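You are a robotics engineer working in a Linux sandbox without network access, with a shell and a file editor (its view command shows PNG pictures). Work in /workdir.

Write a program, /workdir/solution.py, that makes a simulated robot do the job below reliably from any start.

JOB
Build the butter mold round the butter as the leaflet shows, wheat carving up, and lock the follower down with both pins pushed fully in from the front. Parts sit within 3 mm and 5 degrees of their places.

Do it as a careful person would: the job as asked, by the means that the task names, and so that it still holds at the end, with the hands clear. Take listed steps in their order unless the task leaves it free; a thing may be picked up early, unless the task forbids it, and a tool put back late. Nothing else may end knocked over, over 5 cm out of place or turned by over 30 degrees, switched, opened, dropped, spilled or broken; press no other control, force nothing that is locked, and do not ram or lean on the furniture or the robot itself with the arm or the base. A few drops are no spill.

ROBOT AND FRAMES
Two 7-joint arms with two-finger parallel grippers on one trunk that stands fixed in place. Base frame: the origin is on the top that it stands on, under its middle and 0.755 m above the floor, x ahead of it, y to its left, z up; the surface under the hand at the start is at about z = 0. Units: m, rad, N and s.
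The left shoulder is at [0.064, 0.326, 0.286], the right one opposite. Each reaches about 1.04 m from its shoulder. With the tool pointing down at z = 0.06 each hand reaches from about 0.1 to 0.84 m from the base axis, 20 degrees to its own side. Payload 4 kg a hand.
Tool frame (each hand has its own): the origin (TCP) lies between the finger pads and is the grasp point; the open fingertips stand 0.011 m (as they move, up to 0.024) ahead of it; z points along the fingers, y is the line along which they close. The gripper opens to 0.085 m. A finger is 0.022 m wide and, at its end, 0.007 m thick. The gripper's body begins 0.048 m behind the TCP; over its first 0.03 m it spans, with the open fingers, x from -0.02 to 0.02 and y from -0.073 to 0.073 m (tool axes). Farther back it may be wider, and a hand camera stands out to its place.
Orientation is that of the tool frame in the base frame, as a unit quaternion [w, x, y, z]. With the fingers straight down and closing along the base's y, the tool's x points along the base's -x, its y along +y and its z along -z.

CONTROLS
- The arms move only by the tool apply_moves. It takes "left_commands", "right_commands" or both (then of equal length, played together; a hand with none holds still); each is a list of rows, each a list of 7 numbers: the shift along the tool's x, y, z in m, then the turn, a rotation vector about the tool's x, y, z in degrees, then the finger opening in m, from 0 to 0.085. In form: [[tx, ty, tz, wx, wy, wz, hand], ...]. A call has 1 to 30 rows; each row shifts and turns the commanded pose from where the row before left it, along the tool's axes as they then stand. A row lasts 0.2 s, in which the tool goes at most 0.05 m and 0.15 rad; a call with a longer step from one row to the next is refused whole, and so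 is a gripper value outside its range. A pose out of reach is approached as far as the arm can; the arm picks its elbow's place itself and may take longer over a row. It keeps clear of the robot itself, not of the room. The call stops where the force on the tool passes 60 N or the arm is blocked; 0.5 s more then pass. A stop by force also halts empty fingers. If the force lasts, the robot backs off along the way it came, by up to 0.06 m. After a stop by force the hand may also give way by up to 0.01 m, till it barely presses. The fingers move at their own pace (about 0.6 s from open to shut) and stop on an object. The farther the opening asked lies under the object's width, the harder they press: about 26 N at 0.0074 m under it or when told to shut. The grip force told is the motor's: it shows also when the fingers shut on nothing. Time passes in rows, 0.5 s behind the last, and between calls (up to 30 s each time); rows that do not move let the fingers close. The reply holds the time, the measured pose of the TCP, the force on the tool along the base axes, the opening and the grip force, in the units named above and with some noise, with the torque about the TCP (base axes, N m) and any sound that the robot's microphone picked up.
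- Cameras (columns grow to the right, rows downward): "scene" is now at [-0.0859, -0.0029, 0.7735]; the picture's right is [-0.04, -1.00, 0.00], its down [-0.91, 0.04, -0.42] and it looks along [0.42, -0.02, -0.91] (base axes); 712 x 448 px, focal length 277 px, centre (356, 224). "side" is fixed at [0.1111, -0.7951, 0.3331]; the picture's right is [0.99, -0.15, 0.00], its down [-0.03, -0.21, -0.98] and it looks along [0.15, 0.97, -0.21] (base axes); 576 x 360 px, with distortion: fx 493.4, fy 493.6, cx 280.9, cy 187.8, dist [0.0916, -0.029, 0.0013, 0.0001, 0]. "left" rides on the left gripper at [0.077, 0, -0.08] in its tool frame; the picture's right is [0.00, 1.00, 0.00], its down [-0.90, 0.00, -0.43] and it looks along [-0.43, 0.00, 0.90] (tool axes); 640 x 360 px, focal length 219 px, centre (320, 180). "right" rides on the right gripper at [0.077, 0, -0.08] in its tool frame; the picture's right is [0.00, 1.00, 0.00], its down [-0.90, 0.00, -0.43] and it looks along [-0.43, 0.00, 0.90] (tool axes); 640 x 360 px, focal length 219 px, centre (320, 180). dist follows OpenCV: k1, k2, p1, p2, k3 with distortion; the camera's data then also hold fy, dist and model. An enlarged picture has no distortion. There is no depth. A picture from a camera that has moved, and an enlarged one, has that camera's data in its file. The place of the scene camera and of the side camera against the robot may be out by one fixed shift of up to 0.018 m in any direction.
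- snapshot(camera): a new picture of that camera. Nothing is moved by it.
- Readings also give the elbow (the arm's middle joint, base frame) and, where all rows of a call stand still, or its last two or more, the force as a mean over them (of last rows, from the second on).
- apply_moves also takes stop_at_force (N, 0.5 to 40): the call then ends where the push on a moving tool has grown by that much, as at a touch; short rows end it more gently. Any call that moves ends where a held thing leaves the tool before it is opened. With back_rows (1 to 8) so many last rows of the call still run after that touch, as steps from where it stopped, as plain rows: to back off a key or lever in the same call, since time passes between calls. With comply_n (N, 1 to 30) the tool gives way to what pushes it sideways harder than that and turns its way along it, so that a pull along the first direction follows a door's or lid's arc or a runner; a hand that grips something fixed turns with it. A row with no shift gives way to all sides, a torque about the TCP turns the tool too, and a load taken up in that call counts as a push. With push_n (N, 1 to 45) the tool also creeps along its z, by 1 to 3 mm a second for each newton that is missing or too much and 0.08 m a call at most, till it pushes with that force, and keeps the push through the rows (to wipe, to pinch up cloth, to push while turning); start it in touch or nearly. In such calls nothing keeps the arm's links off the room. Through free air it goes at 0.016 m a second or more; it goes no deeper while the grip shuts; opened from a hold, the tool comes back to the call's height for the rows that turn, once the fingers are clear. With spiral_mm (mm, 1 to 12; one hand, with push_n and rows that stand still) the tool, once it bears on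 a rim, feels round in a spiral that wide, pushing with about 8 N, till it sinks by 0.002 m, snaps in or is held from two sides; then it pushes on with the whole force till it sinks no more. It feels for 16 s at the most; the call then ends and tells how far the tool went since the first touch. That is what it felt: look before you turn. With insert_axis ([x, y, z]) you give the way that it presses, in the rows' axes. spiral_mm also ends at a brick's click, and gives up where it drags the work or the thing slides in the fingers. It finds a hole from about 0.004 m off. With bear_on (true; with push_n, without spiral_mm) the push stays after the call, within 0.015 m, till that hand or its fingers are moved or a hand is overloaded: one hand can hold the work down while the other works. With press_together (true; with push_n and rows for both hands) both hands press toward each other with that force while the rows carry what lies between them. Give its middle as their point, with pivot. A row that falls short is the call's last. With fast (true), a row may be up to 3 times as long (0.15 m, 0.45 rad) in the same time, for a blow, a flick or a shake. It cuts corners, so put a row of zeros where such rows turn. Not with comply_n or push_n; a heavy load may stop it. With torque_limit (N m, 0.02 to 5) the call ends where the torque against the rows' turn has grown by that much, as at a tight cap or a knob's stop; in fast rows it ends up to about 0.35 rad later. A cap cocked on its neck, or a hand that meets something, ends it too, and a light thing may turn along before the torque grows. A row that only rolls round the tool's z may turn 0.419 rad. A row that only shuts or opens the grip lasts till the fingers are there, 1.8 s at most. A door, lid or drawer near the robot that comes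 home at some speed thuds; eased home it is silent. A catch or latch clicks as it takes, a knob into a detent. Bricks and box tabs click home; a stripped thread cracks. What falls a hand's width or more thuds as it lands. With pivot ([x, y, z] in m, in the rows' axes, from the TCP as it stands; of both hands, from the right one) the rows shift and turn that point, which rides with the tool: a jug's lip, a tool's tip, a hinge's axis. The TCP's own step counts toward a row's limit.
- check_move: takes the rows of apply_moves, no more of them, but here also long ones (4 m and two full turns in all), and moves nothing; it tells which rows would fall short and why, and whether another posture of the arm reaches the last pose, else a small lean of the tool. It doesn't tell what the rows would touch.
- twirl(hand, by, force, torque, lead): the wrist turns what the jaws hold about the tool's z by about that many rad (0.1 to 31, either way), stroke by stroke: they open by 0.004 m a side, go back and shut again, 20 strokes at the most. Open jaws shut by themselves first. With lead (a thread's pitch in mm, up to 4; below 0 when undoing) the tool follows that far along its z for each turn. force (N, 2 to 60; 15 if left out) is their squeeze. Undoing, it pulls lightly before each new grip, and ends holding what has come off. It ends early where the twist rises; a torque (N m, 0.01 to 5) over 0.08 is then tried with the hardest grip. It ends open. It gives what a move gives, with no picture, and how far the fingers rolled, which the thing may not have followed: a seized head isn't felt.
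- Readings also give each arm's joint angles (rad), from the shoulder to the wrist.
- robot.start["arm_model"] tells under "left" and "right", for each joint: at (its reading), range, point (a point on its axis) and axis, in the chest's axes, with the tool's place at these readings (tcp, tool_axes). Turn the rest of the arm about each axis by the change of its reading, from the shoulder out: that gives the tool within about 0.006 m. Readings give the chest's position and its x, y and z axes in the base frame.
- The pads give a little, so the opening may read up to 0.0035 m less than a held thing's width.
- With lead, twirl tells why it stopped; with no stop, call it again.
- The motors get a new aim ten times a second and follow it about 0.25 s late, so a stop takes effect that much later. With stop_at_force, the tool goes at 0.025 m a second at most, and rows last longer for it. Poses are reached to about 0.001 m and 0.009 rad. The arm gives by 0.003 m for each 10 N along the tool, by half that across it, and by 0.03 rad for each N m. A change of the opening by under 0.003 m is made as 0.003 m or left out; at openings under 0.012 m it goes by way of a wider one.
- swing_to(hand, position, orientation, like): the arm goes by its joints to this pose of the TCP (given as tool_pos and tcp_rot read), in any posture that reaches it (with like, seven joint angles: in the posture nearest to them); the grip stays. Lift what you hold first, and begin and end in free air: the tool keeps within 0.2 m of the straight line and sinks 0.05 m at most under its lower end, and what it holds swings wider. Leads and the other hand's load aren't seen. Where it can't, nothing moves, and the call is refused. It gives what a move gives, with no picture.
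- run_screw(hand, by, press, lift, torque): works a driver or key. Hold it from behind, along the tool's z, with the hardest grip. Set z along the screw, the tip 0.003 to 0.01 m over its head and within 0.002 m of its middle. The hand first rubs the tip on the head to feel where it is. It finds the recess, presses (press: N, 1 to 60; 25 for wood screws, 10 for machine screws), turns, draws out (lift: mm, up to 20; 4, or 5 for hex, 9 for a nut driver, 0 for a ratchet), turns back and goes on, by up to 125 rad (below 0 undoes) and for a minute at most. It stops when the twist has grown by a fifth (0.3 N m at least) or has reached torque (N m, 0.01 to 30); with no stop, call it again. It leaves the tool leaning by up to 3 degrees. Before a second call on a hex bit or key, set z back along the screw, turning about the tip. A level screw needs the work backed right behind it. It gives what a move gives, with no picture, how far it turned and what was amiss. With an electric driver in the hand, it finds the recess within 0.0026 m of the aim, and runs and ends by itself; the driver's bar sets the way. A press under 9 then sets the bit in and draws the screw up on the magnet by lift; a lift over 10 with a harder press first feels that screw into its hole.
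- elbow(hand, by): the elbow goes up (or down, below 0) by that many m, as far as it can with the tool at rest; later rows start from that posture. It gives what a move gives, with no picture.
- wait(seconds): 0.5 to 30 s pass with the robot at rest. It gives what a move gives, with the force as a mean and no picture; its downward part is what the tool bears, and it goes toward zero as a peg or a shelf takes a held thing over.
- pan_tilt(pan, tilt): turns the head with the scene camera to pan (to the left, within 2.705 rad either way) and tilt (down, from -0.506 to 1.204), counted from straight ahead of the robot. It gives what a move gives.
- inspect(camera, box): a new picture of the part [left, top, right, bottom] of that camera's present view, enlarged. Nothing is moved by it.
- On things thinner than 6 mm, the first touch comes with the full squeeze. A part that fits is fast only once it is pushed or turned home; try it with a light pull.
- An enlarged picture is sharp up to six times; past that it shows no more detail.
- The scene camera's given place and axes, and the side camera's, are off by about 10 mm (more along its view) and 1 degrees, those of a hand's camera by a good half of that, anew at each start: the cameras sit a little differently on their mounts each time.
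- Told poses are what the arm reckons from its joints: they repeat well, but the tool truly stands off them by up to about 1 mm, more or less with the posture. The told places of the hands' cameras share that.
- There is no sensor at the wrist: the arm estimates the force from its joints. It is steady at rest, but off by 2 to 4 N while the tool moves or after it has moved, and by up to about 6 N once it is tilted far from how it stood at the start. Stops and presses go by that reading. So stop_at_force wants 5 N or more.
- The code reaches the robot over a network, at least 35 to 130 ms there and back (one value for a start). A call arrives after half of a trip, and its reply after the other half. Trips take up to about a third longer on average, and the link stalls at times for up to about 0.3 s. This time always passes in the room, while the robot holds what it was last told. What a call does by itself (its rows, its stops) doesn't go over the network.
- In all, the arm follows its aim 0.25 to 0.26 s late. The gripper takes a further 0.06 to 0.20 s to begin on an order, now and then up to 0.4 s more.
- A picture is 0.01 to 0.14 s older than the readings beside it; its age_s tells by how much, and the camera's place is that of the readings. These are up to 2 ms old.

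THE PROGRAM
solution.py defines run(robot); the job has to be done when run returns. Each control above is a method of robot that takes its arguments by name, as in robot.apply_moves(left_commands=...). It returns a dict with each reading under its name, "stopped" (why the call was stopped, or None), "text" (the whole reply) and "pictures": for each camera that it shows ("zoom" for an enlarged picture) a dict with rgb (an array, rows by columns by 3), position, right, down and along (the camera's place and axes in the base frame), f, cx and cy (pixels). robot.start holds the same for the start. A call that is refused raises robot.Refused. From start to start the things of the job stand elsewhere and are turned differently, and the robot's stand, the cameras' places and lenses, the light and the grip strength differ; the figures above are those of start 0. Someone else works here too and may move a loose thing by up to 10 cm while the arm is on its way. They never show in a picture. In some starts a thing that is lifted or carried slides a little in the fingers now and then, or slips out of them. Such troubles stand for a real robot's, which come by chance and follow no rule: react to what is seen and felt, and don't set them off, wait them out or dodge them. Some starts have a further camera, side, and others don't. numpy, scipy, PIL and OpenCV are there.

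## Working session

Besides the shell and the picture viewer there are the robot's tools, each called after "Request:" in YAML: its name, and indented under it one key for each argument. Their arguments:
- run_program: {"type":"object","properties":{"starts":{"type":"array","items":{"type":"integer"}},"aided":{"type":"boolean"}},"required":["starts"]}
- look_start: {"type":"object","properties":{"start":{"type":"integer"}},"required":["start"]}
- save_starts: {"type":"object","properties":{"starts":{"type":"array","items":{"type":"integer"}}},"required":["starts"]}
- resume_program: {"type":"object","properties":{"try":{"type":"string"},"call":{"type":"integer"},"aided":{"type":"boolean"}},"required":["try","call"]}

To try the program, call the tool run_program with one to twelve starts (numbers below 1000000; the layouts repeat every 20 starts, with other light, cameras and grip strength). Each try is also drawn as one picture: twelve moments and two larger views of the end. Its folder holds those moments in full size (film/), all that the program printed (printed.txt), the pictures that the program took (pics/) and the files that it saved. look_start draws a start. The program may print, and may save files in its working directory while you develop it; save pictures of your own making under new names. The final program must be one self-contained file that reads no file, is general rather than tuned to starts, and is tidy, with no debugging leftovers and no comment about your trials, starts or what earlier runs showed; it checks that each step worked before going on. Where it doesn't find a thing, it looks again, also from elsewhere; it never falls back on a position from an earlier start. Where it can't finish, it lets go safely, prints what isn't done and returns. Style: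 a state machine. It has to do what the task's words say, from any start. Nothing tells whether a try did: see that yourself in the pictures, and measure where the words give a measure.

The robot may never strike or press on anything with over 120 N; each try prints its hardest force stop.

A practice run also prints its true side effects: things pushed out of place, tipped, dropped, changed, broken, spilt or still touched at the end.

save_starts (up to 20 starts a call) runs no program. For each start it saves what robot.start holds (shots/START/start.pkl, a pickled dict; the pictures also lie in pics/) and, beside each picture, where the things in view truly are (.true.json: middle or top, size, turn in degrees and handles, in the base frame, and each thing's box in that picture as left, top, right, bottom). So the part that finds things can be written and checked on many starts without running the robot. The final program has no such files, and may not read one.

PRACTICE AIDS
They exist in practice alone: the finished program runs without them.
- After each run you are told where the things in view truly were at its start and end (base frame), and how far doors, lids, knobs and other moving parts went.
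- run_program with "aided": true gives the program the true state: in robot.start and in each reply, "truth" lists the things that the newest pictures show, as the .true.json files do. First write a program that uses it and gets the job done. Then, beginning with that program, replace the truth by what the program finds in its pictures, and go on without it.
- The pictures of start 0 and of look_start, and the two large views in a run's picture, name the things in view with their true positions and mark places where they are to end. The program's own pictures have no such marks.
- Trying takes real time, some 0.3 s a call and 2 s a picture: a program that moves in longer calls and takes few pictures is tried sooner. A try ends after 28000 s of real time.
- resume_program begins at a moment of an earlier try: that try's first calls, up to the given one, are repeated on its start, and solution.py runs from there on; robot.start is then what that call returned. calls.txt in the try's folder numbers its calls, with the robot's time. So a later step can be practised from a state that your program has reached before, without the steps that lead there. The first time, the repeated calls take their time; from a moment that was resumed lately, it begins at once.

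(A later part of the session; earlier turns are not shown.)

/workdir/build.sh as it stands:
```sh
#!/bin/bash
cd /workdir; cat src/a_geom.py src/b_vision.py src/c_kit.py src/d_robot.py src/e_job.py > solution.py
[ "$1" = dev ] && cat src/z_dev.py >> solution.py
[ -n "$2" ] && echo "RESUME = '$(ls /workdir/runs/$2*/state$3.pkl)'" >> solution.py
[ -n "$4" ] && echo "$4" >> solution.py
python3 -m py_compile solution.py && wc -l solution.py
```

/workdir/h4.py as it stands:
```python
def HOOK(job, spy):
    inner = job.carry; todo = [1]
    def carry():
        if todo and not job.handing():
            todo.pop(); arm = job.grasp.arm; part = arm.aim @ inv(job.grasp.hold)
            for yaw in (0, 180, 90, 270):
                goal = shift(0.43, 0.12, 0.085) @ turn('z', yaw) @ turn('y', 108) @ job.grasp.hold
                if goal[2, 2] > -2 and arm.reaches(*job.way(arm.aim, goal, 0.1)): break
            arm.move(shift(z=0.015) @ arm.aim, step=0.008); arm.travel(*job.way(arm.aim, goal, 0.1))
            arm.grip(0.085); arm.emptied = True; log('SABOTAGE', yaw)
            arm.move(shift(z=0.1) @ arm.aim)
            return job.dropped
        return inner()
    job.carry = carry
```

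```bash
cd /workdir && cat src/a_geom.py src/b_vision.py
```

```text
import itertools
from dataclasses import dataclass, field, replace

import cv2
import numpy as np
from scipy import ndimage
from scipy.optimize import least_squares
from scipy.spatial.distance import cdist
from scipy.spatial.transform import Rotation

MM = 0.001


# ---------------------------------------------------------------- poses (4 x 4 matrices)

def unit(v):
    v = np.asarray(v, float)
    return v / np.maximum(np.linalg.norm(v, axis=-1, keepdims=True), 1e-12)


def frame(position=(0, 0, 0), rotation=np.eye(3)):
    pose = np.eye(4)
    pose[:3, :3], pose[:3, 3] = rotation, position
    return pose


def shift(x=0.0, y=0.0, z=0.0):
    return frame((x, y, z))


def turn(axis, degrees):
    return frame(rotation=Rotation.from_euler(axis, degrees, degrees=True).as_matrix())


def twist(v):
    """The pose for a shift v[:3] and a rotation vector v[3:]."""
    return frame(v[:3], Rotation.from_rotvec(v[3:]).as_matrix())


def untwist(pose):
    return np.r_[pose[:3, 3], Rotation.from_matrix(pose[:3, :3]).as_rotvec()]


def inv(pose):
    return frame(-pose[:3, :3].T @ pose[:3, 3], pose[:3, :3].T)


def apply(pose, points):
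    return np.asarray(points) @ pose[:3, :3].T + pose[:3, 3]


def at_height(pose, z):
    return shift(z=z - pose[2, 3]) @ pose


def apart(a, b):
    """Distance (m) and angle (degrees) between two poses."""
    step = untwist(inv(a) @ b)
    return np.linalg.norm(step[:3]), np.degrees(np.linalg.norm(step[3:]))


def spread(x, y, z, about_x, about_y, about_z):
    """An uncertainty of a pose, given in mm and degrees."""
    return np.r_[np.array([x, y, z]) * MM, np.radians([about_x, about_y, about_z])]


DOWN = turn('y', 180)
HALF_TURN = turn('z', 180)


# ---------------------------------------------------------------- shapes (given in mm)

def box_grid(boxes):
    """Boxes (x0, x1, y0, y1, z0, z1) in mm as an array of ranges in m."""
    return np.sort(np.array(boxes, float).reshape(-1, 3, 2), axis=-1) * MM


def mirrored(box, axis):
    other = list(box)
    other[2 * axis:2 * axis + 2] = -box[2 * axis + 1], -box[2 * axis]
    return [box, tuple(other)]


def carve(solid, cuts=()):
    """Cut boxes out of a box. Gives what is left as boxes, and its outer edges."""
    boxes = box_grid([solid, *cuts])
    grid = [np.unique(boxes[:, axis]) for axis in range(3)]
    middles = np.stack(np.meshgrid(*[(g[1:] + g[:-1]) / 2 for g in grid], indexing='ij'), -1)
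    within = [((middles > box[:, 0]) & (middles < box[:, 1])).all(-1) for box in boxes]
    full = within[0] & (np.sum(within, axis=0) == 1)
    cells = [[grid[axis][i:i + 2] for axis, i in enumerate(cell)] for cell in np.argwhere(full)]
    edges = []
    for a in range(3):
        b, c = (a + 1) % 3, (a + 2) % 3
        filled = np.pad(full, 1).transpose(a, b, c)[1:-1].astype(int)
        around = filled[:, 1:, 1:] + filled[:, :-1, 1:] + filled[:, 1:, :-1] + filled[:, :-1, :-1]
        for j, k in itertools.product(range(len(grid[b])), range(len(grid[c]))):
            for ends in np.flatnonzero(np.diff(np.r_[0, around[:, j, k] == 1, 0])).reshape(-1, 2):
                edge = np.zeros((2, 3))
                edge[:, a], edge[:, b], edge[:, c] = grid[a][ends], grid[b][j], grid[c][k]
                edges.append(edge)
    return np.array(cells), np.array(edges)


def circle(middle, axis, radius, sides=24):
    """The corners of a circle, the first one twice."""
    u = unit(np.cross(axis, [0.3, 0.5, 0.8]))
    angles = np.linspace(0, 2 * np.pi, sides + 1)[:, None]
    return middle + radius * (np.cos(angles) * u + np.sin(angles) * np.cross(unit(axis), u))


def chain(corners):
    """The edges from each corner to the next."""
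    return list(zip(corners[:-1], corners[1:]))


def cloud(boxes, step=0.006):
    """Points on the edges and faces of boxes."""
    points = []
    for box in boxes:
        lines = [np.linspace(low, high, 2 + int((high - low) / step)) for low, high in box]
        grid = np.stack(np.meshgrid(*lines, indexing='ij'), -1).reshape(-1, 3)
        points.append(grid[(np.isclose(grid, box[:, 0]) | np.isclose(grid, box[:, 1])).any(1)])
    return np.vstack(points)


def hidden(points, eye, boxes):
    """Which points have one of the boxes between them and the eye."""
    rays = (eye - points).T
    length = np.linalg.norm(rays, axis=0)
    rays = np.where(np.abs(rays) < 1e-9, 1e-9, rays) / length
    behind = np.ones(len(points), bool)
    for some in (np.stack([boxes[..., 0].min(0), boxes[..., 1].max(0)], -1)[None], boxes):      # their hull first
        low, high = (some.T[..., None] - points.T[:, None, behind]) / rays[:, None, behind]
        enters, leaves = np.minimum(low, high).max(0), np.maximum(low, high).min(0)
        behind[behind] = ((leaves > np.maximum(enters, 0.6 * MM) + 1e-5) & (enters < length[behind])).any(0)
    return behind


def clearance(points, solids):
    """The least distance from points to solids, each a pose and boxes; below 0 if inside."""
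    least = np.inf
    for pose, boxes in solids:
        local = apply(inv(pose), points)
        near = ((local > boxes[..., 0].min(0) - 0.02) & (local < boxes[..., 1].max(0) + 0.02)).all(1)
        out = np.abs(local[near, None] - boxes.mean(-1)) - np.diff(boxes)[..., 0] / 2
        distance = np.linalg.norm(np.maximum(out, 0), axis=-1) + np.minimum(out.max(-1), 0)
        least = min(least, distance.min(initial=0.02))
    return least


class Shape:
    """A thing as boxes within it, boxes around it (its bulk), and its straight and curved edges."""

    def __init__(self, boxes, edges=(), curved=lambda eye: [], bulk=None):
        self.boxes, self.edges, self.curved = boxes, np.reshape(edges, (-1, 2, 3)), curved
        self.bulk = boxes if bulk is None else box_grid(bulk)
        self.corners = cloud(self.bulk, 1.0)
        inner = boxes.mean(-1, keepdims=True) + 0.7 * (boxes - boxes.mean(-1, keepdims=True))
        self.core = cloud(inner, 0.008)

    def outline(self, eye, step=2.5 * MM):
        """Points on the edges in sight from the eye, and the edges' directions there."""
        edges = np.vstack([self.edges, np.reshape(self.curved(eye), (-1, 2, 3))])
        runs = edges[:, 1] - edges[:, 0]
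        counts = np.maximum(1, (np.linalg.norm(runs, axis=1) / step).astype(int))
        which = np.repeat(np.arange(len(edges)), counts)
        shares = np.concatenate([np.arange(1, n + 1) / (n + 1) for n in counts])
        points = edges[which, 0] + shares[:, None] * runs[which]
        seen = ~hidden(points, eye, self.boxes)
        return points[seen], unit(runs[which])[seen]


def flanks(eye, a, b, radius_a, radius_b):
    """The two lines that bound a cylinder or cone from a to b, seen from the eye."""
    side = unit(np.cross(b - a, a - eye))
    return [(a + s * radius_a * side, b + s * radius_b * side) for s in (1, -1)]


def slab_shape():
    grooves = mirrored((27.4, 40.8, -90.9, 90.9, -8, 0), 0) + mirrored((-54.9, 54.9, 50.5, 63.8, -8, 0), 1)
    boxes, edges = carve((-66, 66, -105, 105, -26, 0), grooves)
    return Shape(boxes, edges[(edges[..., 2] == 0).all(1)])


def butter_shape(width=50.0):
    radius, half = 4 * MM, width / 2
    (core,), edges = carve((-43.5, 43.5, 4 - half, half - 4, 4, 18))

    def curved(eye):
        lines = [(a, line) for a, b in edges for line in flanks(eye, a, b, radius, radius)]
        return [line for a, line in lines if ((line[0] - a) * (a - core.mean(-1)) > -1e-12).all()]

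    within = box_grid([(-46, 46, 1.5 - half, half - 1.5, 1.5, 20.5)])
    return Shape(within, curved=curved, bulk=[(-47.5, 47.5, -25, 25, 0, 22)])


def follower_shape():
    plate, edges = carve((-50.5, 50.5, -27.5, 27.5, 0, 10))
    foot, stem_low, stem_high, knob_low, knob_high = np.outer([10, 16, 30, 37, 48], [0, 0, MM])
    knob = np.vstack([circle(middle, foot, 7 * MM, 36) for middle in (knob_low, knob_high)])

    def curved(eye):
        outward = circle(0, knob.mean(0) - eye, 5 * MM, 36)
        return (chain(knob[(outward @ knob.T).argmax(1)] + outward)
                + flanks(eye, stem_low, stem_high, 7.5 * MM, 7.5 * MM))

    within = box_grid([(-5, 5, -5, 5, 10, 36), (-10.5, 10.5, -5, 5, 36, 49), (-5, 5, -10.5, 10.5, 36, 49)])
    return Shape(np.vstack([plate, within]), [*edges, *chain(circle(foot, foot, 10.3 * MM))], curved,
                 bulk=[(-50.5, 50.5, -27.5, 27.5, 0, 10), (-12, 12, -12, 12, 10, 54)])


def pin_shape():
    end, neck, taper, tip = np.outer([-54, -34, 48, 54], [MM, 0, 0])
    head, shaft, point = 7.7 * MM, 2.8 * MM, 1.3 * MM

    def curved(eye):
        return (flanks(eye, end, neck, head, head) + flanks(eye, neck, taper, shaft, shaft)
                + flanks(eye, taper, tip, shaft, point))

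    within = box_grid([(-54, -34, -5.4, 5.4, -5.4, 5.4), (-34, 49, -1.9, 1.9, -1.9, 1.9), (49, 54, -0.9, 0.9, -0.9, 0.9)])
    rims = chain(circle(end, tip, head)) + chain(circle(neck, tip, head)) + chain(circle(tip, tip, point, 12))
    return Shape(within, rims, curved, bulk=[(-54, -34, -8, 8, -8, 8), (-34, 54, -3, 3, -3, 3)])


def joined(outlined, others):
    """One shape from (pose, shape) pairs that stand square to each other; the others only hide edges."""
    boxes = [np.sort(apply(pose, shape.boxes.swapaxes(1, 2)).swapaxes(1, 2)) for pose, shape in outlined + others]
    return Shape(np.vstack(boxes), np.vstack([apply(pose, shape.edges) for pose, shape in outlined]))


SLAB_SHAPE = slab_shape()
BLOCK_SHAPE = Shape(*carve((-50, 50, -27, 27, 0, 12)))
SHORT_SHAPE = Shape(*carve((-54, 54, -6, 6, 0, 68), mirrored((27.4, 40.6, -6, 6, 34, 68), 0)))
LONG_SHAPE = Shape(*carve((-90, 90, -6, 6, 0, 68), mirrored((50.5, 63.9, -6, 6, 0, 34.5), 0)))
BUTTER_SHAPE, FOLLOWER_SHAPE, PIN_SHAPE = butter_shape(), follower_shape(), pin_shape()


# ---------------------------------------------------------------- pictures

# Brightness and two colour differences; the latter weigh more, as shadows and gloss barely change them.
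OPPONENT = np.array([[0.4, 0.4, 0.4], [2, -2, 0], [0, 2, -2]], np.float32).T


def tint_of(colours):
    """A colour without its brightness: log of red over green, and of green over blue."""
    return -np.diff(np.log(colours + 0.02), axis=-1)


class View:
    """A picture with its camera's pose; `mount` corrects the told pose, in the camera's axes."""

    def __init__(self, picture, mount=np.eye(4), covers=(), grey=(0.0, 0.0)):
        axes = np.stack([picture['right'], picture['down'], picture['along']], 1)
        self.pose = frame(picture['position'], Rotation.from_matrix(axes).as_matrix()) @ mount
        self.f, self.centre = picture['f'], np.array([picture['cx'], picture['cy']]) - 0.5
        self.image = cv2.GaussianBlur(picture['rgb'].astype(np.float32) / 255, (0, 0), 0.7)
        self.covers, self.grey = list(covers), grey

    @property
    def eye(self):
        return self.pose[:3, 3]

    def pixels(self, local):
        return self.centre + self.f * local[..., :2] / np.maximum(local[..., 2:], 1e-4)

    def project(self, points):
        return self.pixels((points - self.eye) @ self.pose[:3, :3])

    def sample(self, pixels, image=None):
        flat = np.clip(pixels, -9999, 9999).astype(np.float32).reshape(len(pixels), -1, 2)
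        values = cv2.remap(self.image if image is None else image, flat[..., 0], flat[..., 1],
                           cv2.INTER_LINEAR, borderMode=cv2.BORDER_REPLICATE)
        return values.reshape(*pixels.shape[:-1], -1)

    def in_frame(self, pixels):
        return ((pixels > 3) & (pixels < np.array(self.image.shape[1::-1]) - 4)).all(-1)

    def shows(self, points, solids=()):
        """Which points lie in the picture with nothing known in front of them."""
        shown = self.in_frame(self.project(points))
        for pose, boxes in [*self.covers, *solids]:
            if shown.any():
                shown[shown] = ~hidden(apply(inv(pose), points[shown]), apply(inv(pose), self.eye), boxes)
        return shown

    def outline(self, shape, pose, solids=()):
        """The shape's edge points that should show: their places, directions and normals in the picture."""
        points, ways = shape.outline(apply(inv(pose), self.eye))
        shown = self.shows(apply(pose, points), solids)
        points, ways = points[shown], ways[shown]
        along = unit(self.project(apply(pose, points + 1e-4 * ways)) - self.project(apply(pose, points)))
        return points, ways, along[:, ::-1] * [1, -1]

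    def pixels_per_m(self, pose):
        return self.f / np.linalg.norm(pose[:3, 3] - self.eye)

    def likeness(self, colours, tint):
        """How well colours match a tint (0 to 1), allowing for the camera's cast and for paler or deeper shades."""
        if tint is None:
            return np.ones(colours.shape[:-1])
        seen = tint_of(colours) - self.grey
        depth = np.clip(seen @ tint / np.dot(tint, tint), 0.6, 1.5)
        return np.exp(-0.5 * (((seen - depth[..., None] * tint) / 0.08) ** 2).sum(-1))

    def nearest_edges(self, pixels, normals, reach):
        """Look for an edge along each normal: how far off it lies, and how clear it is (0 to 1)."""
        offsets = np.arange(-np.ceil(reach) - 2, np.ceil(reach) + 3)
        across = offsets[:, None, None] * normals[:, None, None]
        along = np.arange(-2, 3)[:, None] * (normals[:, ::-1] * [1, -1])[:, None, None]
        profile = self.sample(pixels[:, None, None] + across + along).mean(2)
        slope = np.linalg.norm((profile[:, 2:] - profile[:, :-2]) @ OPPONENT, axis=-1) / 2
        contrast = (slope / (0.1 + profile[:, 1:-1].mean(-1)))[:, 1:-1]
        before, peak, after = slope[:, :-2], slope[:, 1:-1], slope[:, 2:]
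        places = offsets[2:-2] + 0.5 * (before - after) / np.minimum(before - 2 * peak + after, -1e-9)
        merit = ((peak > before) & (peak >= after) & (contrast > 0.012)) * np.sqrt(contrast)
        merit *= np.exp(-0.5 * np.minimum((places / (0.6 * reach)) ** 2, 50))
        best = np.arange(len(pixels)), merit.argmax(1)
        return np.clip(places[best], -reach - 1, reach + 1), (merit[best] > 0) * np.minimum(contrast[best] / 0.05, 1)


def fit(shape, pose, views, doubt, reach, solids=(), mount_doubt=np.zeros(6)):
    """Move a shape onto the edges in the pictures, from up to `reach` (m) away.

    `doubt` and `mount_doubt` say how far the shape, and the views' common camera on its mount,
    may be off. Gives the shape's pose and corrects the views.
    """
    scale = np.r_[doubt, mount_doubt]
    free = np.flatnonzero(scale)
    cameras, state = [view.pose for view in views], np.zeros(12)

    def placed(values):
        return pose @ twist(values[:6] * scale[:6]), twist(values[6:] * scale[6:])

    for width in np.geomspace(reach, 0.8 * MM, 6):
        current, matches = placed(state)[0], []
        for view, camera in zip(views, cameras):
            points, _, normals = view.outline(shape, current, solids)
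            if len(points) > 4:
                span = np.clip(width * view.pixels_per_m(current), 2.5, 40)
                pixels = view.project(apply(current, points))
                offsets, clear = view.nearest_edges(pixels, normals, span)
                matches.append((view, inv(camera), points, normals, pixels + offsets[:, None] * normals, clear, span))
        if not matches:
            break
        clear = np.concatenate([match[5] for match in matches])
        spans = np.concatenate([np.full(len(match[2]), match[6]) for match in matches])

        def misses(values):
            thing, mount = placed(values)
            return np.concatenate([
                ((found - view.pixels(apply(inv(mount) @ camera @ thing, points))) * normals).sum(1)
                for view, camera, points, normals, found, _, _ in matches])

        miss = misses(state)
        slopes = np.stack([(miss - misses(state + 1e-3 * np.eye(12)[k])) / 1e-3 for k in free], 1)
        for softness in (0.6, 0.4, 0.25, 0.2, 0.2):
            weights = clear / (1 + (miss / (softness * spans)) ** 2) ** 2 / (0.5 * spans) ** 2
            step = np.linalg.solve(slopes.T @ (slopes * weights[:, None]) + np.eye(len(free)),
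                                   slopes.T @ (weights * miss) - state[free])
            state[free] += step
            miss = miss - slopes @ step
        for view, camera in zip(views, cameras):
            view.pose = camera @ placed(state)[1]
    return placed(state)[0]


def support(shape, pose, views, solids=()):
    """How well the pictures bear out the shape's edges (0 to 1), in each of its three directions."""
    totals, counts = np.zeros(3), np.zeros(3)
    for view in views:
        points, ways, normals = view.outline(shape, pose, solids)
        if len(points):
            span = max(1.2, 0.8 * MM * view.pixels_per_m(pose))
            offsets, clear = view.nearest_edges(view.project(apply(pose, points)), normals, span)
            totals += np.bincount(np.abs(ways).argmax(1), clear * np.exp(-0.5 * (offsets / span) ** 2), 3)
            counts += np.bincount(np.abs(ways).argmax(1), minlength=3)
    if counts.sum() < 20:
        return 0.0
    return np.exp(np.average(np.log((totals + 0.5) / (counts + 0.5)), weights=np.sqrt(counts)))


def spot(view, plan, height, tint, middle, extent, count):
    """The likeliest places, around a middle, of a level outline of that height and tint.

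    The outline is a row of rectangles (x of the middle, length, width), in mm.
    """
    cell, plan = 1.5 * MM, np.array(plan) * MM
    radius = np.hypot(np.abs(plan[:, 0]) + plan[:, 1] / 2, plan[:, 2] / 2).max()
    xs, ys = (np.arange(-half - radius, half + radius, cell) for half in extent)
    grid = np.stack(np.meshgrid(middle[0] + xs, middle[1] + ys, [height], indexing='ij'), -1)[:, :, 0]
    pixels = view.project(grid)
    blur = max(0.3, 0.4 * cell * view.pixels_per_m(shift(*middle[:2], height)))
    level = view.sample(pixels, cv2.GaussianBlur(view.image, (0, 0), blur))
    shown = view.in_frame(pixels).astype(np.float32)
    tinted = (view.likeness(level, tint) * shown).astype(np.float32)
    slopes = np.stack(np.gradient(level @ OPPONENT, axis=(0, 1))) * (shown / (0.1 + level.mean(-1)))[..., None]
    tensor = np.einsum('ixyc,jxyc->ijxy', slopes, slopes)
    reach = int(radius / cell) + 2
    cells = np.stack(np.mgrid[-reach:reach + 1, -reach:reach + 1], -1)[:, :, None] * cell

    def mean_over(image, masks):
        means = [cv2.filter2D(image, -1, (mask / mask.sum()).astype(np.float32), borderType=cv2.BORDER_CONSTANT)
                 for mask in np.moveaxis(masks, -1, 0)]
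        return np.mean(means, axis=0)

    yaws, scores = np.arange(0, 360 if plan[:, 0].any() else 180, 3), []
    for yaw in yaws:
        axes = turn('z', yaw)[:2, :2].astype(np.float32)
        beyond = np.abs(cells @ axes - plan[:, :2] * [1, 0]) - plan[:, 1:] / 2
        steep = np.sqrt(np.abs(np.einsum('ia,ja,ijxy->axy', axes, axes, tensor)))
        score = mean_over(tinted, (beyond < 0).all(-1))
        for a in (0, 1):
            lines = cv2.dilate(np.clip((steep[a] - steep[1 - a]) / 0.08, 0, 1), np.ones((3, 3)))
            score *= 0.15 + mean_over(lines, (np.abs(beyond[..., a]) < 0.75 * cell) & (beyond[..., 1 - a] < 0))
        scores.append(score)
    best, turns, places = np.max(scores, 0), yaws[np.argmax(scores, 0)], []
    least = 0.3 * best.max()
    while len(places) < count and best.max() > least:
        i, j = np.unravel_index(best.argmax(), best.shape)
        places.append(shift(*grid[i, j, :2]) @ turn('z', turns[i, j]))
        best[max(0, i - 6):i + 7, max(0, j - 6):j + 7] = 0
    return places


def tinted_space(views, tint, grid, board, solids):
    """How far (0 to 1) each point of a grid has the tint in all the views that show it, two at least.

    Beyond the board's corners a tint counts for less, as the table may have it too.
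    """
    values = []
    for view in views:
        limit = cv2.fillConvexPoly(np.full(view.image.shape[:2], 0.4), view.project(board).astype(np.int32), 1.0)
        tinted = np.minimum(view.likeness(view.image, tint), limit).astype(np.float32)
        values.append(view.sample(view.project(grid), cv2.GaussianBlur(tinted, (0, 0), 0.8))[..., 0])
    values, space = np.array(values), np.zeros(grid.shape[:-1])
    likely = (values > 0.25).sum(0) >= 2
    shown = np.array([view.shows(grid[likely], solids) for view in views])
    space[likely] = (shown.sum(0) >= 2) * np.prod((values[:, likely] + 0.02) ** shown, 0) ** (1 / shown.sum(0).clip(1))
    return space


def hunt(shape, tint, views, middle, board, solids, count=40):
    """Poses around a middle, turned any way, in which a shape lies within the space of its tint; the best first."""
    cell, corner, random = 3 * MM, np.array([middle[0] - 0.19, middle[1] - 0.19, 0]), np.random.default_rng(0)
    grid = corner + cell * np.moveaxis(np.indices((128, 128, 52)), 0, -1)
    space = tinted_space(views, tint, grid, board, solids)
    weights = ndimage.gaussian_filter(np.maximum(space - 0.45, 0), 2).ravel() ** 2 + 1e-12
    points = random.permutation(cloud(shape.boxes))[:150]
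    centre = points.mean(0)

    def scores(places, turns):
        spots = places[:, None] + (points - centre) @ turns.as_matrix().swapaxes(1, 2)
        return ndimage.map_coordinates(space, np.moveaxis(spots - corner, -1, 0) / cell, order=1).mean(1)

    places = random.choice(grid.reshape(-1, 3), 12 * count, p=weights / weights.sum())
    turns = Rotation.from_quat(random.normal(size=(len(places), 4)))
    for number, stride in zip(np.geomspace(len(places), count, 40).astype(int), np.geomspace(1, 0.05, 40)):
        strides = stride * np.linspace(0, 1, 30).repeat(len(places))[:, None]
        tried = np.tile(np.arange(len(places)), 30)
        places = places[tried] + 0.02 * strides * random.normal(size=(len(tried), 3))
        turns = turns[tried] * Rotation.from_rotvec(0.6 * strides * random.normal(size=(len(tried), 3)))
        score = scores(places, turns).reshape(30, -1)
        best = (score.argmax(0) * score.shape[1] + np.arange(score.shape[1]))[np.argsort(-score.max(0))[:number]]
        places, turns = places[best], turns[best]
    return [frame(place, turned) @ shift(*-centre) for place, turned in zip(places, turns.as_matrix())]


def belief(shape, tint, pose, views, solids=()):
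    """How sure it is (0 to 1) that a thing of that shape and tint is at that pose."""
    points, likeness = apply(pose, shape.core), []
    for view in views:
        shown = view.shows(points, solids)
        if shown.any():
            likeness += list(view.likeness(view.sample(view.project(points[shown])), tint))
    return support(shape, pose, views, solids) * min(1.0, np.sum(likeness) / max(len(likeness), 10) / 0.7)
```

```bash
cd /workdir && cat src/z_dev.py; cat lg.sh lg2.sh fin.py; ls runs; df -h . | tail -1
```

```text
# ---- development logging
import pickle, time, os
np.set_printoptions(precision=1, suppress=True, linewidth=220)
K6 = np.array([1e3, 1e3, 1e3, 57.296, 57.296, 57.296])
LOG = open('log.txt', 'w', buffering=1); TRUTH = {}; COUNT = [0]
def log(*a): print(*a, file=LOG)
KEY = {'wheat': BLOCK, 'short': SHORT, 'long': LONG, 'worked': BUTTER, 'follower': FOLLOWER, 'pin': PIN, 'slab': SLAB}
class Spy:
    def __init__(s, robot): s.robot = robot; s.start = robot.start; s.Refused = robot.Refused; s.n = 0; s.last = {}
    def __getattr__(s, name):
        def call(**kw):
            s.n += 1
            try: r = getattr(s.robot, name)(**kw)
            except s.Refused as e: log('    REFUSED', name, e); raise
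            if name == 'check_move' and 'fall short' in r['text']: log('    check:', r['text'].replace(' hand would fall short', '')[:110])
            if r.get('stopped'): log(f'    #{s.n} {name} stopped:', r['stopped'][:95])
            if name == 'swing_to': log('    swing', kw['hand'], s.last.get(kw['hand'] + '_joint angles'), '->', r[kw['hand'] + '_joint angles'])
            if 'clock' in r:
                s.last = r
                ex = [l for l in r['text'].split('\n') if not l.startswith(('stopped', 'left', 'right', 'chest', 'head', 'clock'))]
                if ex: log(f'    #{s.n} text', str(ex)[:200])
            if r.get('truth') and r.get('pictures'):
                t = r['truth']; t = t['things'] if isinstance(t, dict) else t
                for k, kind in KEY.items():
                    new = [u for u in t if k in u['name']]
                    if new: TRUTH[kind] = new
            return r
        return call
def versus(kind, pose):
    kind = KINDS.get(kind.name, SLAB)
    if kind not in TRUTH: return ''
    b = kind.shape.corners; c = apply(pose, (b.min(0) + b.max(0)) / 2)
    if kind is SLAB: c = c + [0, 0, 0.003]
    t = min(TRUTH[kind], key=lambda t: np.linalg.norm(t['centre'] - c))
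    return f"err {(c - t['centre']) * 1000} (true yaw {t['yaw']} tilt {t['tilt']})"
def ptxt(pose):
    e = Rotation.from_matrix(pose[:3, :3]).as_euler('ZYX', degrees=True)
    return f'{pose[:3, 3] * 1000} {e}'
def pack(v): return dict(png=cv2.imencode('.png', v.raw)[1], pose=v.pose, f=v.f, centre=v.centre, covers=v.covers, grey=v.grey)
_vinit = View.__init__
def vinit(s, picture, *a, **k): _vinit(s, picture, *a, **k); s.raw = picture['rgb']
View.__init__ = vinit
_best = best_fit
def best_fit(kind, guesses, views, doubt, reach, solids=()):
    import sys
    sure, pose = _best(kind, guesses, views, doubt, reach, solids)
    return note(sys._getframe(1).f_code.co_name, kind, guesses, views, doubt, reach, solids, sure, pose)
_resting = resting_fit
def resting_fit(kind, guesses, views, reach, solids, tips=()):
    import sys
    sure, pose = _resting(kind, guesses, views, reach, solids, tips)
    return note(sys._getframe(1).f_code.co_name, kind, guesses, views, LOOSE, reach, solids, sure, pose)
def note(who, kind, guesses, views, doubt, reach, solids, sure, pose):
    if who not in ('search', 'resting_fit', '<genexpr>', 'free_fit') and (who != 'still_there' or sure < 0.65):
        COUNT[0] += 1
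        log(f'    [{COUNT[0]}] {who} {kind.name} {sure:.2f}', [round(float(belief(kind.shape, kind.tint, pose, [v], solids)), 2) for v in views] if len(views) > 1 else '', ptxt(pose), versus(kind, pose))
        if who not in ('measure_mold', 'still_there') or sure < 0.6:
            pickle.dump(dict(kind=kind.name, guesses=guesses, views=[pack(v) for v in views], doubt=doubt, reach=reach, solids=solids, pose=pose, truth=TRUTH.get(kind)), open(f'fit{COUNT[0]}.pkl', 'wb'))
    return sure, pose
_free = free_fit
def free_fit(kind, near, views, slab, solids):
    t = time.time(); sure, pose = _free(kind, near, views, slab, solids); log('    free_fit took', round(time.time() - t))
    return note('survey', kind, near, views, LOOSE, 0, solids, sure, pose)
_search = search
def search(kind, view, middle, extent, *a, **k):
    found = _search(kind, view, middle, extent, *a, **k)
    if kind is not SLAB or not found or found[0][0] < 0.75:
        log('    search', kind.name, extent[0], [(round(float(s), 2), *(p[:3, 3] * 1000).round().astype(int).tolist()) for s, p in found[:4]])
    return found
_pinch = Arm.pinch
STROKES = []
_grip = Arm.grip
def grip(s, o): _grip(s, o); STROKES.append(f"{o * 1000:.1f}>{s.width * 1000:.1f}:{s.read('gripper_force')}")
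Arm.grip = grip
def pinch(s, w): STROKES.clear(); r = _pinch(s, w); log('    pinch', ' '.join(STROKES)); return r
Arm.pinch = pinch
_move = Arm.move
def move(s, *t, **k):
    ok = _move(s, *t, **k)
    if not ok or k.get('guard'): log('    move', s.name, ok, 'off', (s.pose[:3, 3] - t[-1][:3, 3]) * 1000, round(apart(s.pose, t[-1])[1], 1), s.read('force'), s.read('joint angles') if not k.get('guard') else '')
    return ok
Arm.move = move
KINDS = {k.name: k for k in (SLAB, BLOCK, SHORT, LONG, BUTTER, FOLLOWER, PIN)}
def cams(job): return (job.rig.scene, *(a.camera for a in job.rig.arms))
def save(job, spy):
    start = {k: v for k, v in dict(spy.start).items() if k != 'pictures'}; start['pictures'] = {k: dict(v) for k, v in spy.start['pictures'].items()}
    return dict(n=spy.n, start=start, readings={k: v for k, v in job.rig.readings.items() if k != 'pictures'}, cams=[(c.mount, c.grey, c.whole.pose) for c in cams(job)], arms=[(a.aim, a.opening) for a in job.rig.arms],
                slab=job.slab, placed={STEPS.index(k): v for k, v in job.placed.items()}, loose=[(p.kind.name, p.pose) for p in job.loose], stands=job.stands)
def restore(job, st):
    job.rig.readings = st['readings']; job.slab = st['slab']; job.placed = {STEPS[k]: v for k, v in st['placed'].items()}; job.mold = mold_of(job.placed)
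    job.loose = [Part(KINDS[k], p) for k, p in st['loose']]; job.stands = st.get('stands', [])
    for c, v in zip(cams(job), st['cams']): c.mount, c.grey, c.whole.pose = v
    for a, v in zip(job.rig.arms, st['arms']): a.aim, a.opening = v
RESUME = UNTIL = HOOK = LOST = None
def run(robot):
    spy = Spy(robot); t0 = time.time(); trail = []
    if RESUME:
        st = pickle.load(open(RESUME, 'rb')); spy.start = st['start']; job = Job(spy); restore(job, st); spy.n = st['n']
    else: job = Job(spy)
    for name in STATES:
        def wrap(f=getattr(job, name), name=name):
            trail.append(name)
            if name == 'next_step': pickle.dump(save(job, spy), open(f'state{spy.n}.pkl', 'wb')); return f()
            log(f"{name} #{spy.n} t={job.rig.readings['clock']} real={time.time() - t0:.0f}", job.step.name if job.step and name == 'find_part' else '',
                job.grasp.name if name == 'approach' else '', (ptxt(job.part.pose), versus(job.part.kind, job.part.pose)) if name == 'take' else '',
                (job.grasp.arm.width, job.grasp.arm.read('gripper_force')) if name in ('carry', 'insert', 'dropped', 'hand_over') else '')
            return f()
        setattr(job, name, wrap)
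    if RESUME: job.prepare = job.next_step
    if LOST:
        job.step = next(s for s in STEPS if s not in job.placed); job.rig.readings = spy.wait(seconds=0.5)
        for a in job.rig.arms: a.aim, a.opening = a.pose, min(a.width, OPEN)
        for k, p in LOST[1:]:
            p = min((q for q in job.loose if q.kind is k), key=lambda q: np.linalg.norm(q.middle[:2] - np.array(p) * MM), default=None)
            if p: job.loose.remove(p); k.stand is None or job.stands.append((p.pose, k.stand))
        job.part = Part(job.step.kind, shift(*np.array(LOST[0]) * MM)); job.prepare = job.survey
    if HOOK: HOOK(job, spy)
    if UNTIL is not None:
        inner = job.next_step
        job.next_step = lambda: inner() if len(job.placed) < UNTIL else None
    job.run()
    for c in (job.rig.scene, *(a.camera for a in job.rig.arms)): log(c.name, untwist(c.mount) * K6, np.array(c.grey) * 100)
    for s, p in job.placed.items(): log(s.name, untwist(inv(nearest_twin(s.kind, s.place, p)) @ p) * K6)
    print({n: trail.count(n) for n in ('find_part', 'approach', 'carry', 'dropped', 'put_back', 'push_pin', 'hand_over', 'survey')}, round(time.time() - t0))
STATES = [n for n in 'next_step prepare find_slab find_part plan_grasp approach take carry dropped insert put_back let_go check push_pin finish hand_over survey'.split() if hasattr(Job, n)]
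#!/bin/bash
# condensed log
grep -v "measure_mold mold 0.[789]\|^plan_grasp\|^let_go\|^check #\|^take #\|^insert #\|apply_moves stopped: stopped in row [0-9]* (.* hand): the force on the tool changed" $(ls -d /workdir/runs/$1 2>/dev/null || ls -d /workdir/runs/$1*)/log.txt | sed 's/(true yaw/(/; s/  */ /g; s/\[ /[/g; s/ \]/]/g' | cut -c1-${2:-150}
#!/bin/bash
/workdir/lg.sh $1 ${3:-125} | sed -n "/$2/,\$p" | grep -v "still_there\|^find_part\|search pin 0.22\|search wheat\|close_in\|check: \|move .* True\|search.*\[\]" | sed 's/\] \[[-0-9., ]*$/]/; s/ real=[0-9]*//; s/ t=[0-9.]*//'
import cv2,glob,sys,numpy as np
ims=[]
for r in sys.argv[1:]:
    fs=sorted(glob.glob(f'/workdir/runs/{r}/pics/*_zoom.png'))
    import json
    fs=[f for f in fs if json.load(open(f[:-4]+'.json'))['position'][2]>0.6]
    im=cv2.imread(fs[-1]); h,w=im.shape[:2]; im=cv2.resize(im[h//4:h*3//4+30,w//6:w*5//6],None,fx=1.4,fy=1.4,interpolation=cv2.INTER_CUBIC); cv2.putText(im,r,(5,15),0,0.5,(255,255,255)); ims.append(im)
H=max(i.shape[0] for i in ims); W=max(i.shape[1] for i in ims); c=min(2,len(ims)); r=(len(ims)+c-1)//c
out=np.zeros((r*H,c*W,3),np.uint8)
for i,im in enumerate(ims): out[i//c*H:i//c*H+im.shape[0],i%c*W:i%c*W+im.shape[1]]=im
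cv2.imwrite('/workdir/v/a.png',out)
002_start0
003_start0
004_start0
005_start1
006_start1
007_start1
008_start3
009_start0
009_start13
009_start2
009_start21
009_start27
009_start4
010_start4
011_start2
012_start10
012_start12
013_start4
014_start24
015_start24
016_start24
017_start24
018_start24
019_start24
020_start24
021_start24
022_start24
023_start24
024_start24
024_start30
024_start32
025_start31
025_start33
025_start35
025_start36
025_start37
025_start40
026_start36
027_start36
028_start31
029_start31
030_start31
031_start14
031_start18
031_start5
031_start6
031_start8
031_start9
032_start18
033_start18
034_start18
/dev/vda        252G  4.9G   77G   6% /
```

```bash
cd /workdir && ls runs/031_start9/state* && ./build.sh dev 031_start9 34 "UNTIL = 1
Job.TRIES = 4
$(cat h4.py)"
```

```text
runs/031_start9/state142.pkl
runs/031_start9/state216.pkl
runs/031_start9/state293.pkl
runs/031_start9/state321.pkl
runs/031_start9/state34.pkl
runs/031_start9/state353.pkl
runs/031_start9/state408.pkl
runs/031_start9/state448.pkl
runs/031_start9/state73.pkl
1767 solution.py
```

Request:
resume_program:
  try: "031_start9"
  call: 34

```text
start 9: the program ran to its end; ended at 317 s after 90 calls; force stops 0; side effects: none; picture: runs/035_start9/film.png
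truly, at the start (base frame, m): carved wheat block middle [0.198, 0.259, 0.018], turned 76.0 degrees; short end wall middle [0.355, 0.265, 0.046], turned 0.0 degrees; long side wall middle [0.33, -0.235, 0.046], turned -90.0 degrees; locking pin middle [0.236, -0.19, 0.03], turned -90.0 degrees; short end wall middle [0.355, 0.2, 0.046], turned 0.0 degrees; long side wall middle [0.395, -0.235, 0.046], turned -90.0 degrees; locking pin middle [0.236, -0.265, 0.03], turned -90.0 degrees; worked butter middle [0.388, 0.045, 0.023], turned -90.0 degrees; follower middle [0.3, 0.135, 0.039], turned 0.0 degrees; dinner candle middle [0.683, 0.387, 0.238], turned 100.0 degrees; dinner candle middle [0.671, 0.539, 0.238], turned 97.0 degrees; candlestick middle [0.684, 0.385, 0.07], turned -84.0 degrees; leaflet middle [0.665, 0.05, 0.133], turned -90.0 degrees; soapstone slab middle [0.265, -0.02, 0.028], turned -90.0 degrees; butter making board middle [0.3, -0.02, 0.017], turned -90.0 degrees; candlestick middle [0.671, 0.537, 0.07], turned -87.0 degrees
truly, at the end (base frame, m): carved wheat block middle [0.198, 0.259, 0.018], turned 76.0 degrees; short end wall middle [0.355, 0.265, 0.046], turned 0.0 degrees; long side wall middle [0.33, -0.235, 0.046], turned -90.0 degrees; locking pin middle [0.236, -0.19, 0.03], turned -90.0 degrees; short end wall middle [0.355, 0.2, 0.046], turned 0.0 degrees; long side wall middle [0.395, -0.235, 0.046], turned -90.0 degrees; locking pin middle [0.236, -0.265, 0.03], turned -90.0 degrees; worked butter middle [0.388, 0.045, 0.023], turned -90.0 degrees; follower middle [0.3, 0.135, 0.039], turned 0.0 degrees; dinner candle middle [0.671, 0.539, 0.238], turned 97.0 degrees; dinner candle middle [0.683, 0.387, 0.238], turned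 100.0 degrees; salt shaker middle [0.572, -0.681, 0.06], turned -116.0 degrees
carved 0.06468769325912183 8085
carved 0.08324056895485467 8085
carved 0.06357452071737786 8085
carved 0.09993815708101422 8085
Stopped: the wheat block could not be found or put in. Not done: the wheat block, the right end wall, the left end wall, the butter, the back wall, the front wall, the follower, the left pin, the right pin
{'find_part': 5, 'approach': 4, 'carry': 0, 'dropped': 0, 'put_back': 0, 'push_pin': 0, 'hand_over': 0, 'survey': 4} 169
```

```bash
cd /workdir && ./lg.sh 035_start9 200; ./lg.sh 031_start9 200 | head -40
```

```text
find_part #34 t=105.3 real=0 the wheat block 
 search wheat block 0.22 [(0.87, 204, 266, 3), (0.85, 201, 260, 7), (0.6, 187, 260, 14), (0.56, 410, -200, 11)]
 search end wall 0.22 [(0.86, 357, 202, 8), (0.83, 356, 267, 10), (0.55, 301, 97, 10), (0.52, 404, 296, 15)]
 search butter 0.22 [(0.99, 391, 45, 9), (0.78, 400, 46, 10), (0.71, 389, 35, 12), (0.7, 382, 45, 9)]
 search side wall 0.22 [(0.84, 397, -236, 11), (0.8, 331, -235, 12), (0.57, 379, -231, 20), (0.51, 357, -243, 22)]
 search follower 0.22 [(0.88, 301, 136, 12), (0.52, 371, 287, 12)]
 check: right: row 8 (row 8: the arm would meet the other arm; short by 0.036 m and 0.0 rad; another posture of the ar
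 check: right: row 8 (row 8: the arm would meet the other arm; short by 0.036 m and 0.0 rad; another posture of the ar
 check: right: row 8 (row 8: the arm would meet the other arm; short by 0.033 m and 0.0 rad; another posture of the ar
 check: right: row 8 (row 8: the arm would meet the other arm; short by 0.024 m and 0.0 rad; another posture of the ar
 check: right: row 8 (row 8: the arm would meet the other arm; short by 0.031 m and 0.0 rad; another posture of the ar
approach #41 t=105.3 real=28 ('right', 0, 20, 0, 1) 
 move right False off [-1.6 0.2 1.5] 0.2 [-0.2, -0.1, 1.3] [0.97, 0.834, -0.73, 1.447, 0.92, 0.941, -0.644]
 [1] approach wheat block 0.54 [200.1 266.1 -2.4] [76.5 0. 0.] 
 search wheat block 0.03 [(0.87, 197, 252, -1), (0.86, 195, 259, -2), (0.59, 201, 276, 2)]
 [2] approach wheat block 0.83 [0.84, 0.8] [196.8 252.3 -6.] [76.5 0. 0.] 
 move right False off [-0.8 0.3 13.5] 0.3 [-1.0, -1.1, 2.3] 
survey #48 t=136.0 real=37 
 move right False off [1.9 -0.2 -0.5] 0.1 [-0.6, -0.3, -0.3] [-0.829, 0.23, 0.042, 1.67, -0.33, 1.709, -0.595]
 check: right: row 2, 3, 4, 5 (row 2: the arm would meet the other arm; short by 0.005 m and 0.105 rad; no clear postu
 free_fit took 4
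 [3] survey wheat block 0.59 [0.59, 0.56, 0.63] [204.8 260.3 29.9] [-103.8 -0.4 -80.6] 
find_part #62 t=163.8 real=58 the wheat block 
 search pin 0.22 [(0.75, 236, -191, 28), (0.69, 225, -190, 31), (0.69, 240, -266, 28), (0.66, 254, -265, 30)]
approach #65 t=172.2 real=73 ('right', -38, 1) 
 [4] approach wheat block 0.68 [205.9 258.1 19.2] [-103.8 2.6 -75.6] 
 [5] approach wheat block 0.63 [0.76, 0.33] [206. 258.4 10.9] [-103.8 2.6 -76.2] 
survey #69 t=188.0 real=79 
 check: right: row 2, 3, 4, 5 (row 2: the arm would meet the other arm; short by 0.007 m and 0.157 rad; another postur
 free_fit took 4
 [6] survey wheat block 0.61 [0.56, 0.59, 0.68] [202.2 260.3 24.] [-106.7 0.9 -85.8] 
find_part #82 t=214.9 real=99 the wheat block 
approach #85 t=223.6 real=105 ('right', -38, 1) 
 [7] approach wheat block 0.70 [203.8 258.3 23.8] [-104.1 5. -84.9] 
 [8] approach wheat block 0.62 [0.68, 0.47] [205. 257.2 33.2] [-103.9 5. -85.4] 
survey #89 t=232.4 real=111 
 move right False off [-1.8 -0. 1.] 0.3 [-1.8, -1.1, -0.5] [-0.024, 0.356, 1.162, 1.7, -0.478, 1.861, -0.246]
 check: right: row 3, 4, 5, 6 (row 3: the arm would meet the other arm; short by 0.007 m and 0.157 rad; another postur
 free_fit took 4
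 [9] survey wheat block 0.65 [0.61, 0.57, 0.73] [203. 257.7 25.3] [-105.9 7.5 -84.] 
find_part #102 t=259.9 real=131 the wheat block 
 swing right [1.321, -0.728, 1.492, 1.696, 0.171, 1.635, -1.396] -> [-0.593, 0.229, 0.346, 1.682, -0.365, 1.735, -0.524]
approach #106 t=274.1 real=140 ('right', 38, 1) 
 [10] approach wheat block 0.71 [206.2 256.9 27.3] [-103.4 -1.9 -79.3] 
 move right False off [3. -2. 65.2] 0.9 [-0.5, -1.4, 0.5] [1.243, 1.016, -0.524, 0.815, 0.62, 1.47, -0.309]
survey #109 t=282.0 real=144 
 move right False off [1.7 -1. -1.8] 0.2 [-1.6, -1.7, -0.1] [-0.609, 0.236, 0.321, 1.677, -0.363, 1.731, -0.522]
 check: right: row 2, 3, 4, 5 (row 2: the arm would meet the other arm; short by 0.006 m and 0.157 rad; another postur
 free_fit took 4
 [11] survey wheat block 0.63 [0.65, 0.58, 0.64] [201.7 260.5 27.1] [-103.7 -0.9 -89.7] 
find_part #122 t=308.1 real=164 the wheat block 
scene [1.4 -14.2 16.1 -0. -0.2 -0.1] [-3.2 7.9]
left [1.1 -9.1 -0.2 -0.4 -0. 0.1] [-4.1 10.]
right [3.1 0.9 6.2 -0. -0.6 0.2] [-2.5 11.7]
DROPS {0: 8, 1: 16, 2: 12, 3: 2, 6: 6, 8: 9}
prepare #0 t=0.0 real=0 
find_slab #6 t=19.1 real=12 
 move left False off [-1.3 1.5 -0.5] 0.3 [-0.9, -1.8, 0.5] [-0.894, 0.23, -0.017, 1.672, -0.323, 1.709, -0.597]
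find_part #34 t=105.3 real=121 the wheat block 
 search wheat block 0.22 [(0.84, 201, 260, 8), (0.77, 204, 267, 3), (0.59, 188, 260, 13), (0.53, 412, -201, 12)]
 search end wall 0.22 [(0.86, 357, 202, 8), (0.83, 356, 267, 10), (0.53, 342, 261, 10), (0.51, 328, 266, 12)]
 search butter 0.22 [(0.99, 391, 45, 9), (0.79, 400, 45, 10), (0.71, 389, 35, 12), (0.69, 382, 45, 9)]
 search side wall 0.22 [(0.84, 396, -235, 12), (0.8, 331, -235, 12), (0.56, 381, -228, 16)]
 search follower 0.22 [(0.84, 299, 135, 15), (0.52, 371, 287, 11), (0.5, 327, 160, 11)]
approach #36 t=105.3 real=169 ('right', 0, 0, 0, 1) 
 [1] approach wheat block 0.98 [198.2 259.1 11.8] [76.6 0. 0.] err [0.2 0.1 -0.2] ( 76.0 tilt 0)
 search wheat block 0.03 [(0.98, 198, 259, 12), (0.76, 202, 275, -2), (0.69, 194, 268, -9)]
 [2] approach wheat block 0.89 [0.86, 0.74] [198.7 259.4 11.9] [76.5 0. 0.] err [0.7 0.4 -0.1] ( 76.0 tilt 0)
 move right True off [-0.3 0.3 0.2] 0.1 [-1.8, -0.9, -0.8] 
 [3] take wheat block 0.86 [198.5 259.3 12.] [76.5 0.2 -0.1] err [0.5 0.3 -0.] ( 76.0 tilt 0)
carry #43 t=138.5 real=184 (0.054, 40.2)
 #45 text ['heard: thud']
SABOTAGE the wheat block [228.5 135.8 111.] [-97.3 0.2 0.2]
 move right False off [-36.7 155.1 27.] 7.3 [2.0, 0.3, -0.9] [0.726, 0.792, -0.866, 1.576, 0.663, 1.086, -0.321]
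dropped #45 t=142.0 real=187 (0.0659, 0.0)
find_part #46 t=142.9 real=188 the wheat block 
 search wheat block 0.22 [(0.73, 210, 197, 17), (0.6, 201, 201, 13), (0.54, 191, 204, 9), (0.53, 209, 188, 15)]
 search pin 0.22 [(0.76, 236, -191, 29), (0.66, 241, -266, 29), (0.65, 249, -190, 32), (0.64, 222, -265, 31)]
approach #50 t=149.8 real=212 ('right', 0, 0, 0, 1) 
 [4] approach wheat block 0.86 [209.3 198.8 6.5] [80.7 -0.5 7.2] err [-1.9 -0.4 -5.6] ( 81.0 tilt 0)
 search wheat block 0.03 [(0.75, 212, 199, 12), (0.7, 211, 207, 7)]
 [5] approach wheat block 0.71 [0.63, 0.76] [212.7 199.3 12.3] [80.9 0. 0.] err [0.7 0.3 0.3] ( 81.0 tilt 0)
 move right True off [0.2 -0.4 -0.5] 0.1 [-1.1, -2.4, 0.1] 
 [6] take wheat block 0.93 [212.7 199.2 12.] [81. 0.2 0.1] err [0.7 0.2 0.] ( 81.0 tilt 0)
carry #57 t=175.4 real=226 (0.054, 40.7)
 [7] measure_mold slab 0.96 [265.4 -19.3 38.3] [0. 0. -0.] err [0.4 0.7 0.3] ( -90.0 tilt 0)
 [8] measure_hold wheat block 0.89 [0.96, 0.82] [266. -19.5 83.7] [-90. 0.1 -0.1] err [1. 0.5 -0.3] ( 90.0 tilt 0)
 [9] measure_mold slab 0.97 [265.5 -19.6 38.3] [0. 0. -0.] err [0.5 0.4 0.3] ( -90.0 tilt 0)
 [10] measure_hold wheat block 0.96 [0.99, 0.93] [265.5 -19.6 53.9] [-90. 0.1 -0.1] err [0.5 0.4 -0.1] ( 90.0 tilt 0)
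 move right False off [-0. -0.3 2.5] 0.2 [-0.5, -2.7, 2.7] 
 [11] measure_mold slab 0.95 [265.4 -19.5 38.1] [-0. 0. -0.] err [0.4 0.4 0.1] ( -90.0 tilt 0)
 [12] check wheat block 0.89 [0.81, 0.95] [265.1 -19.5 38.3] [-90. -0.1 -0.3] err [0.1 0.5 0.3] ( 90.0 tilt 0)
find_part #73 t=190.4 real=244 the right end wall 
approach #78 t=201.0 real=252 ('left', 0, 0, 0, 1) 
```

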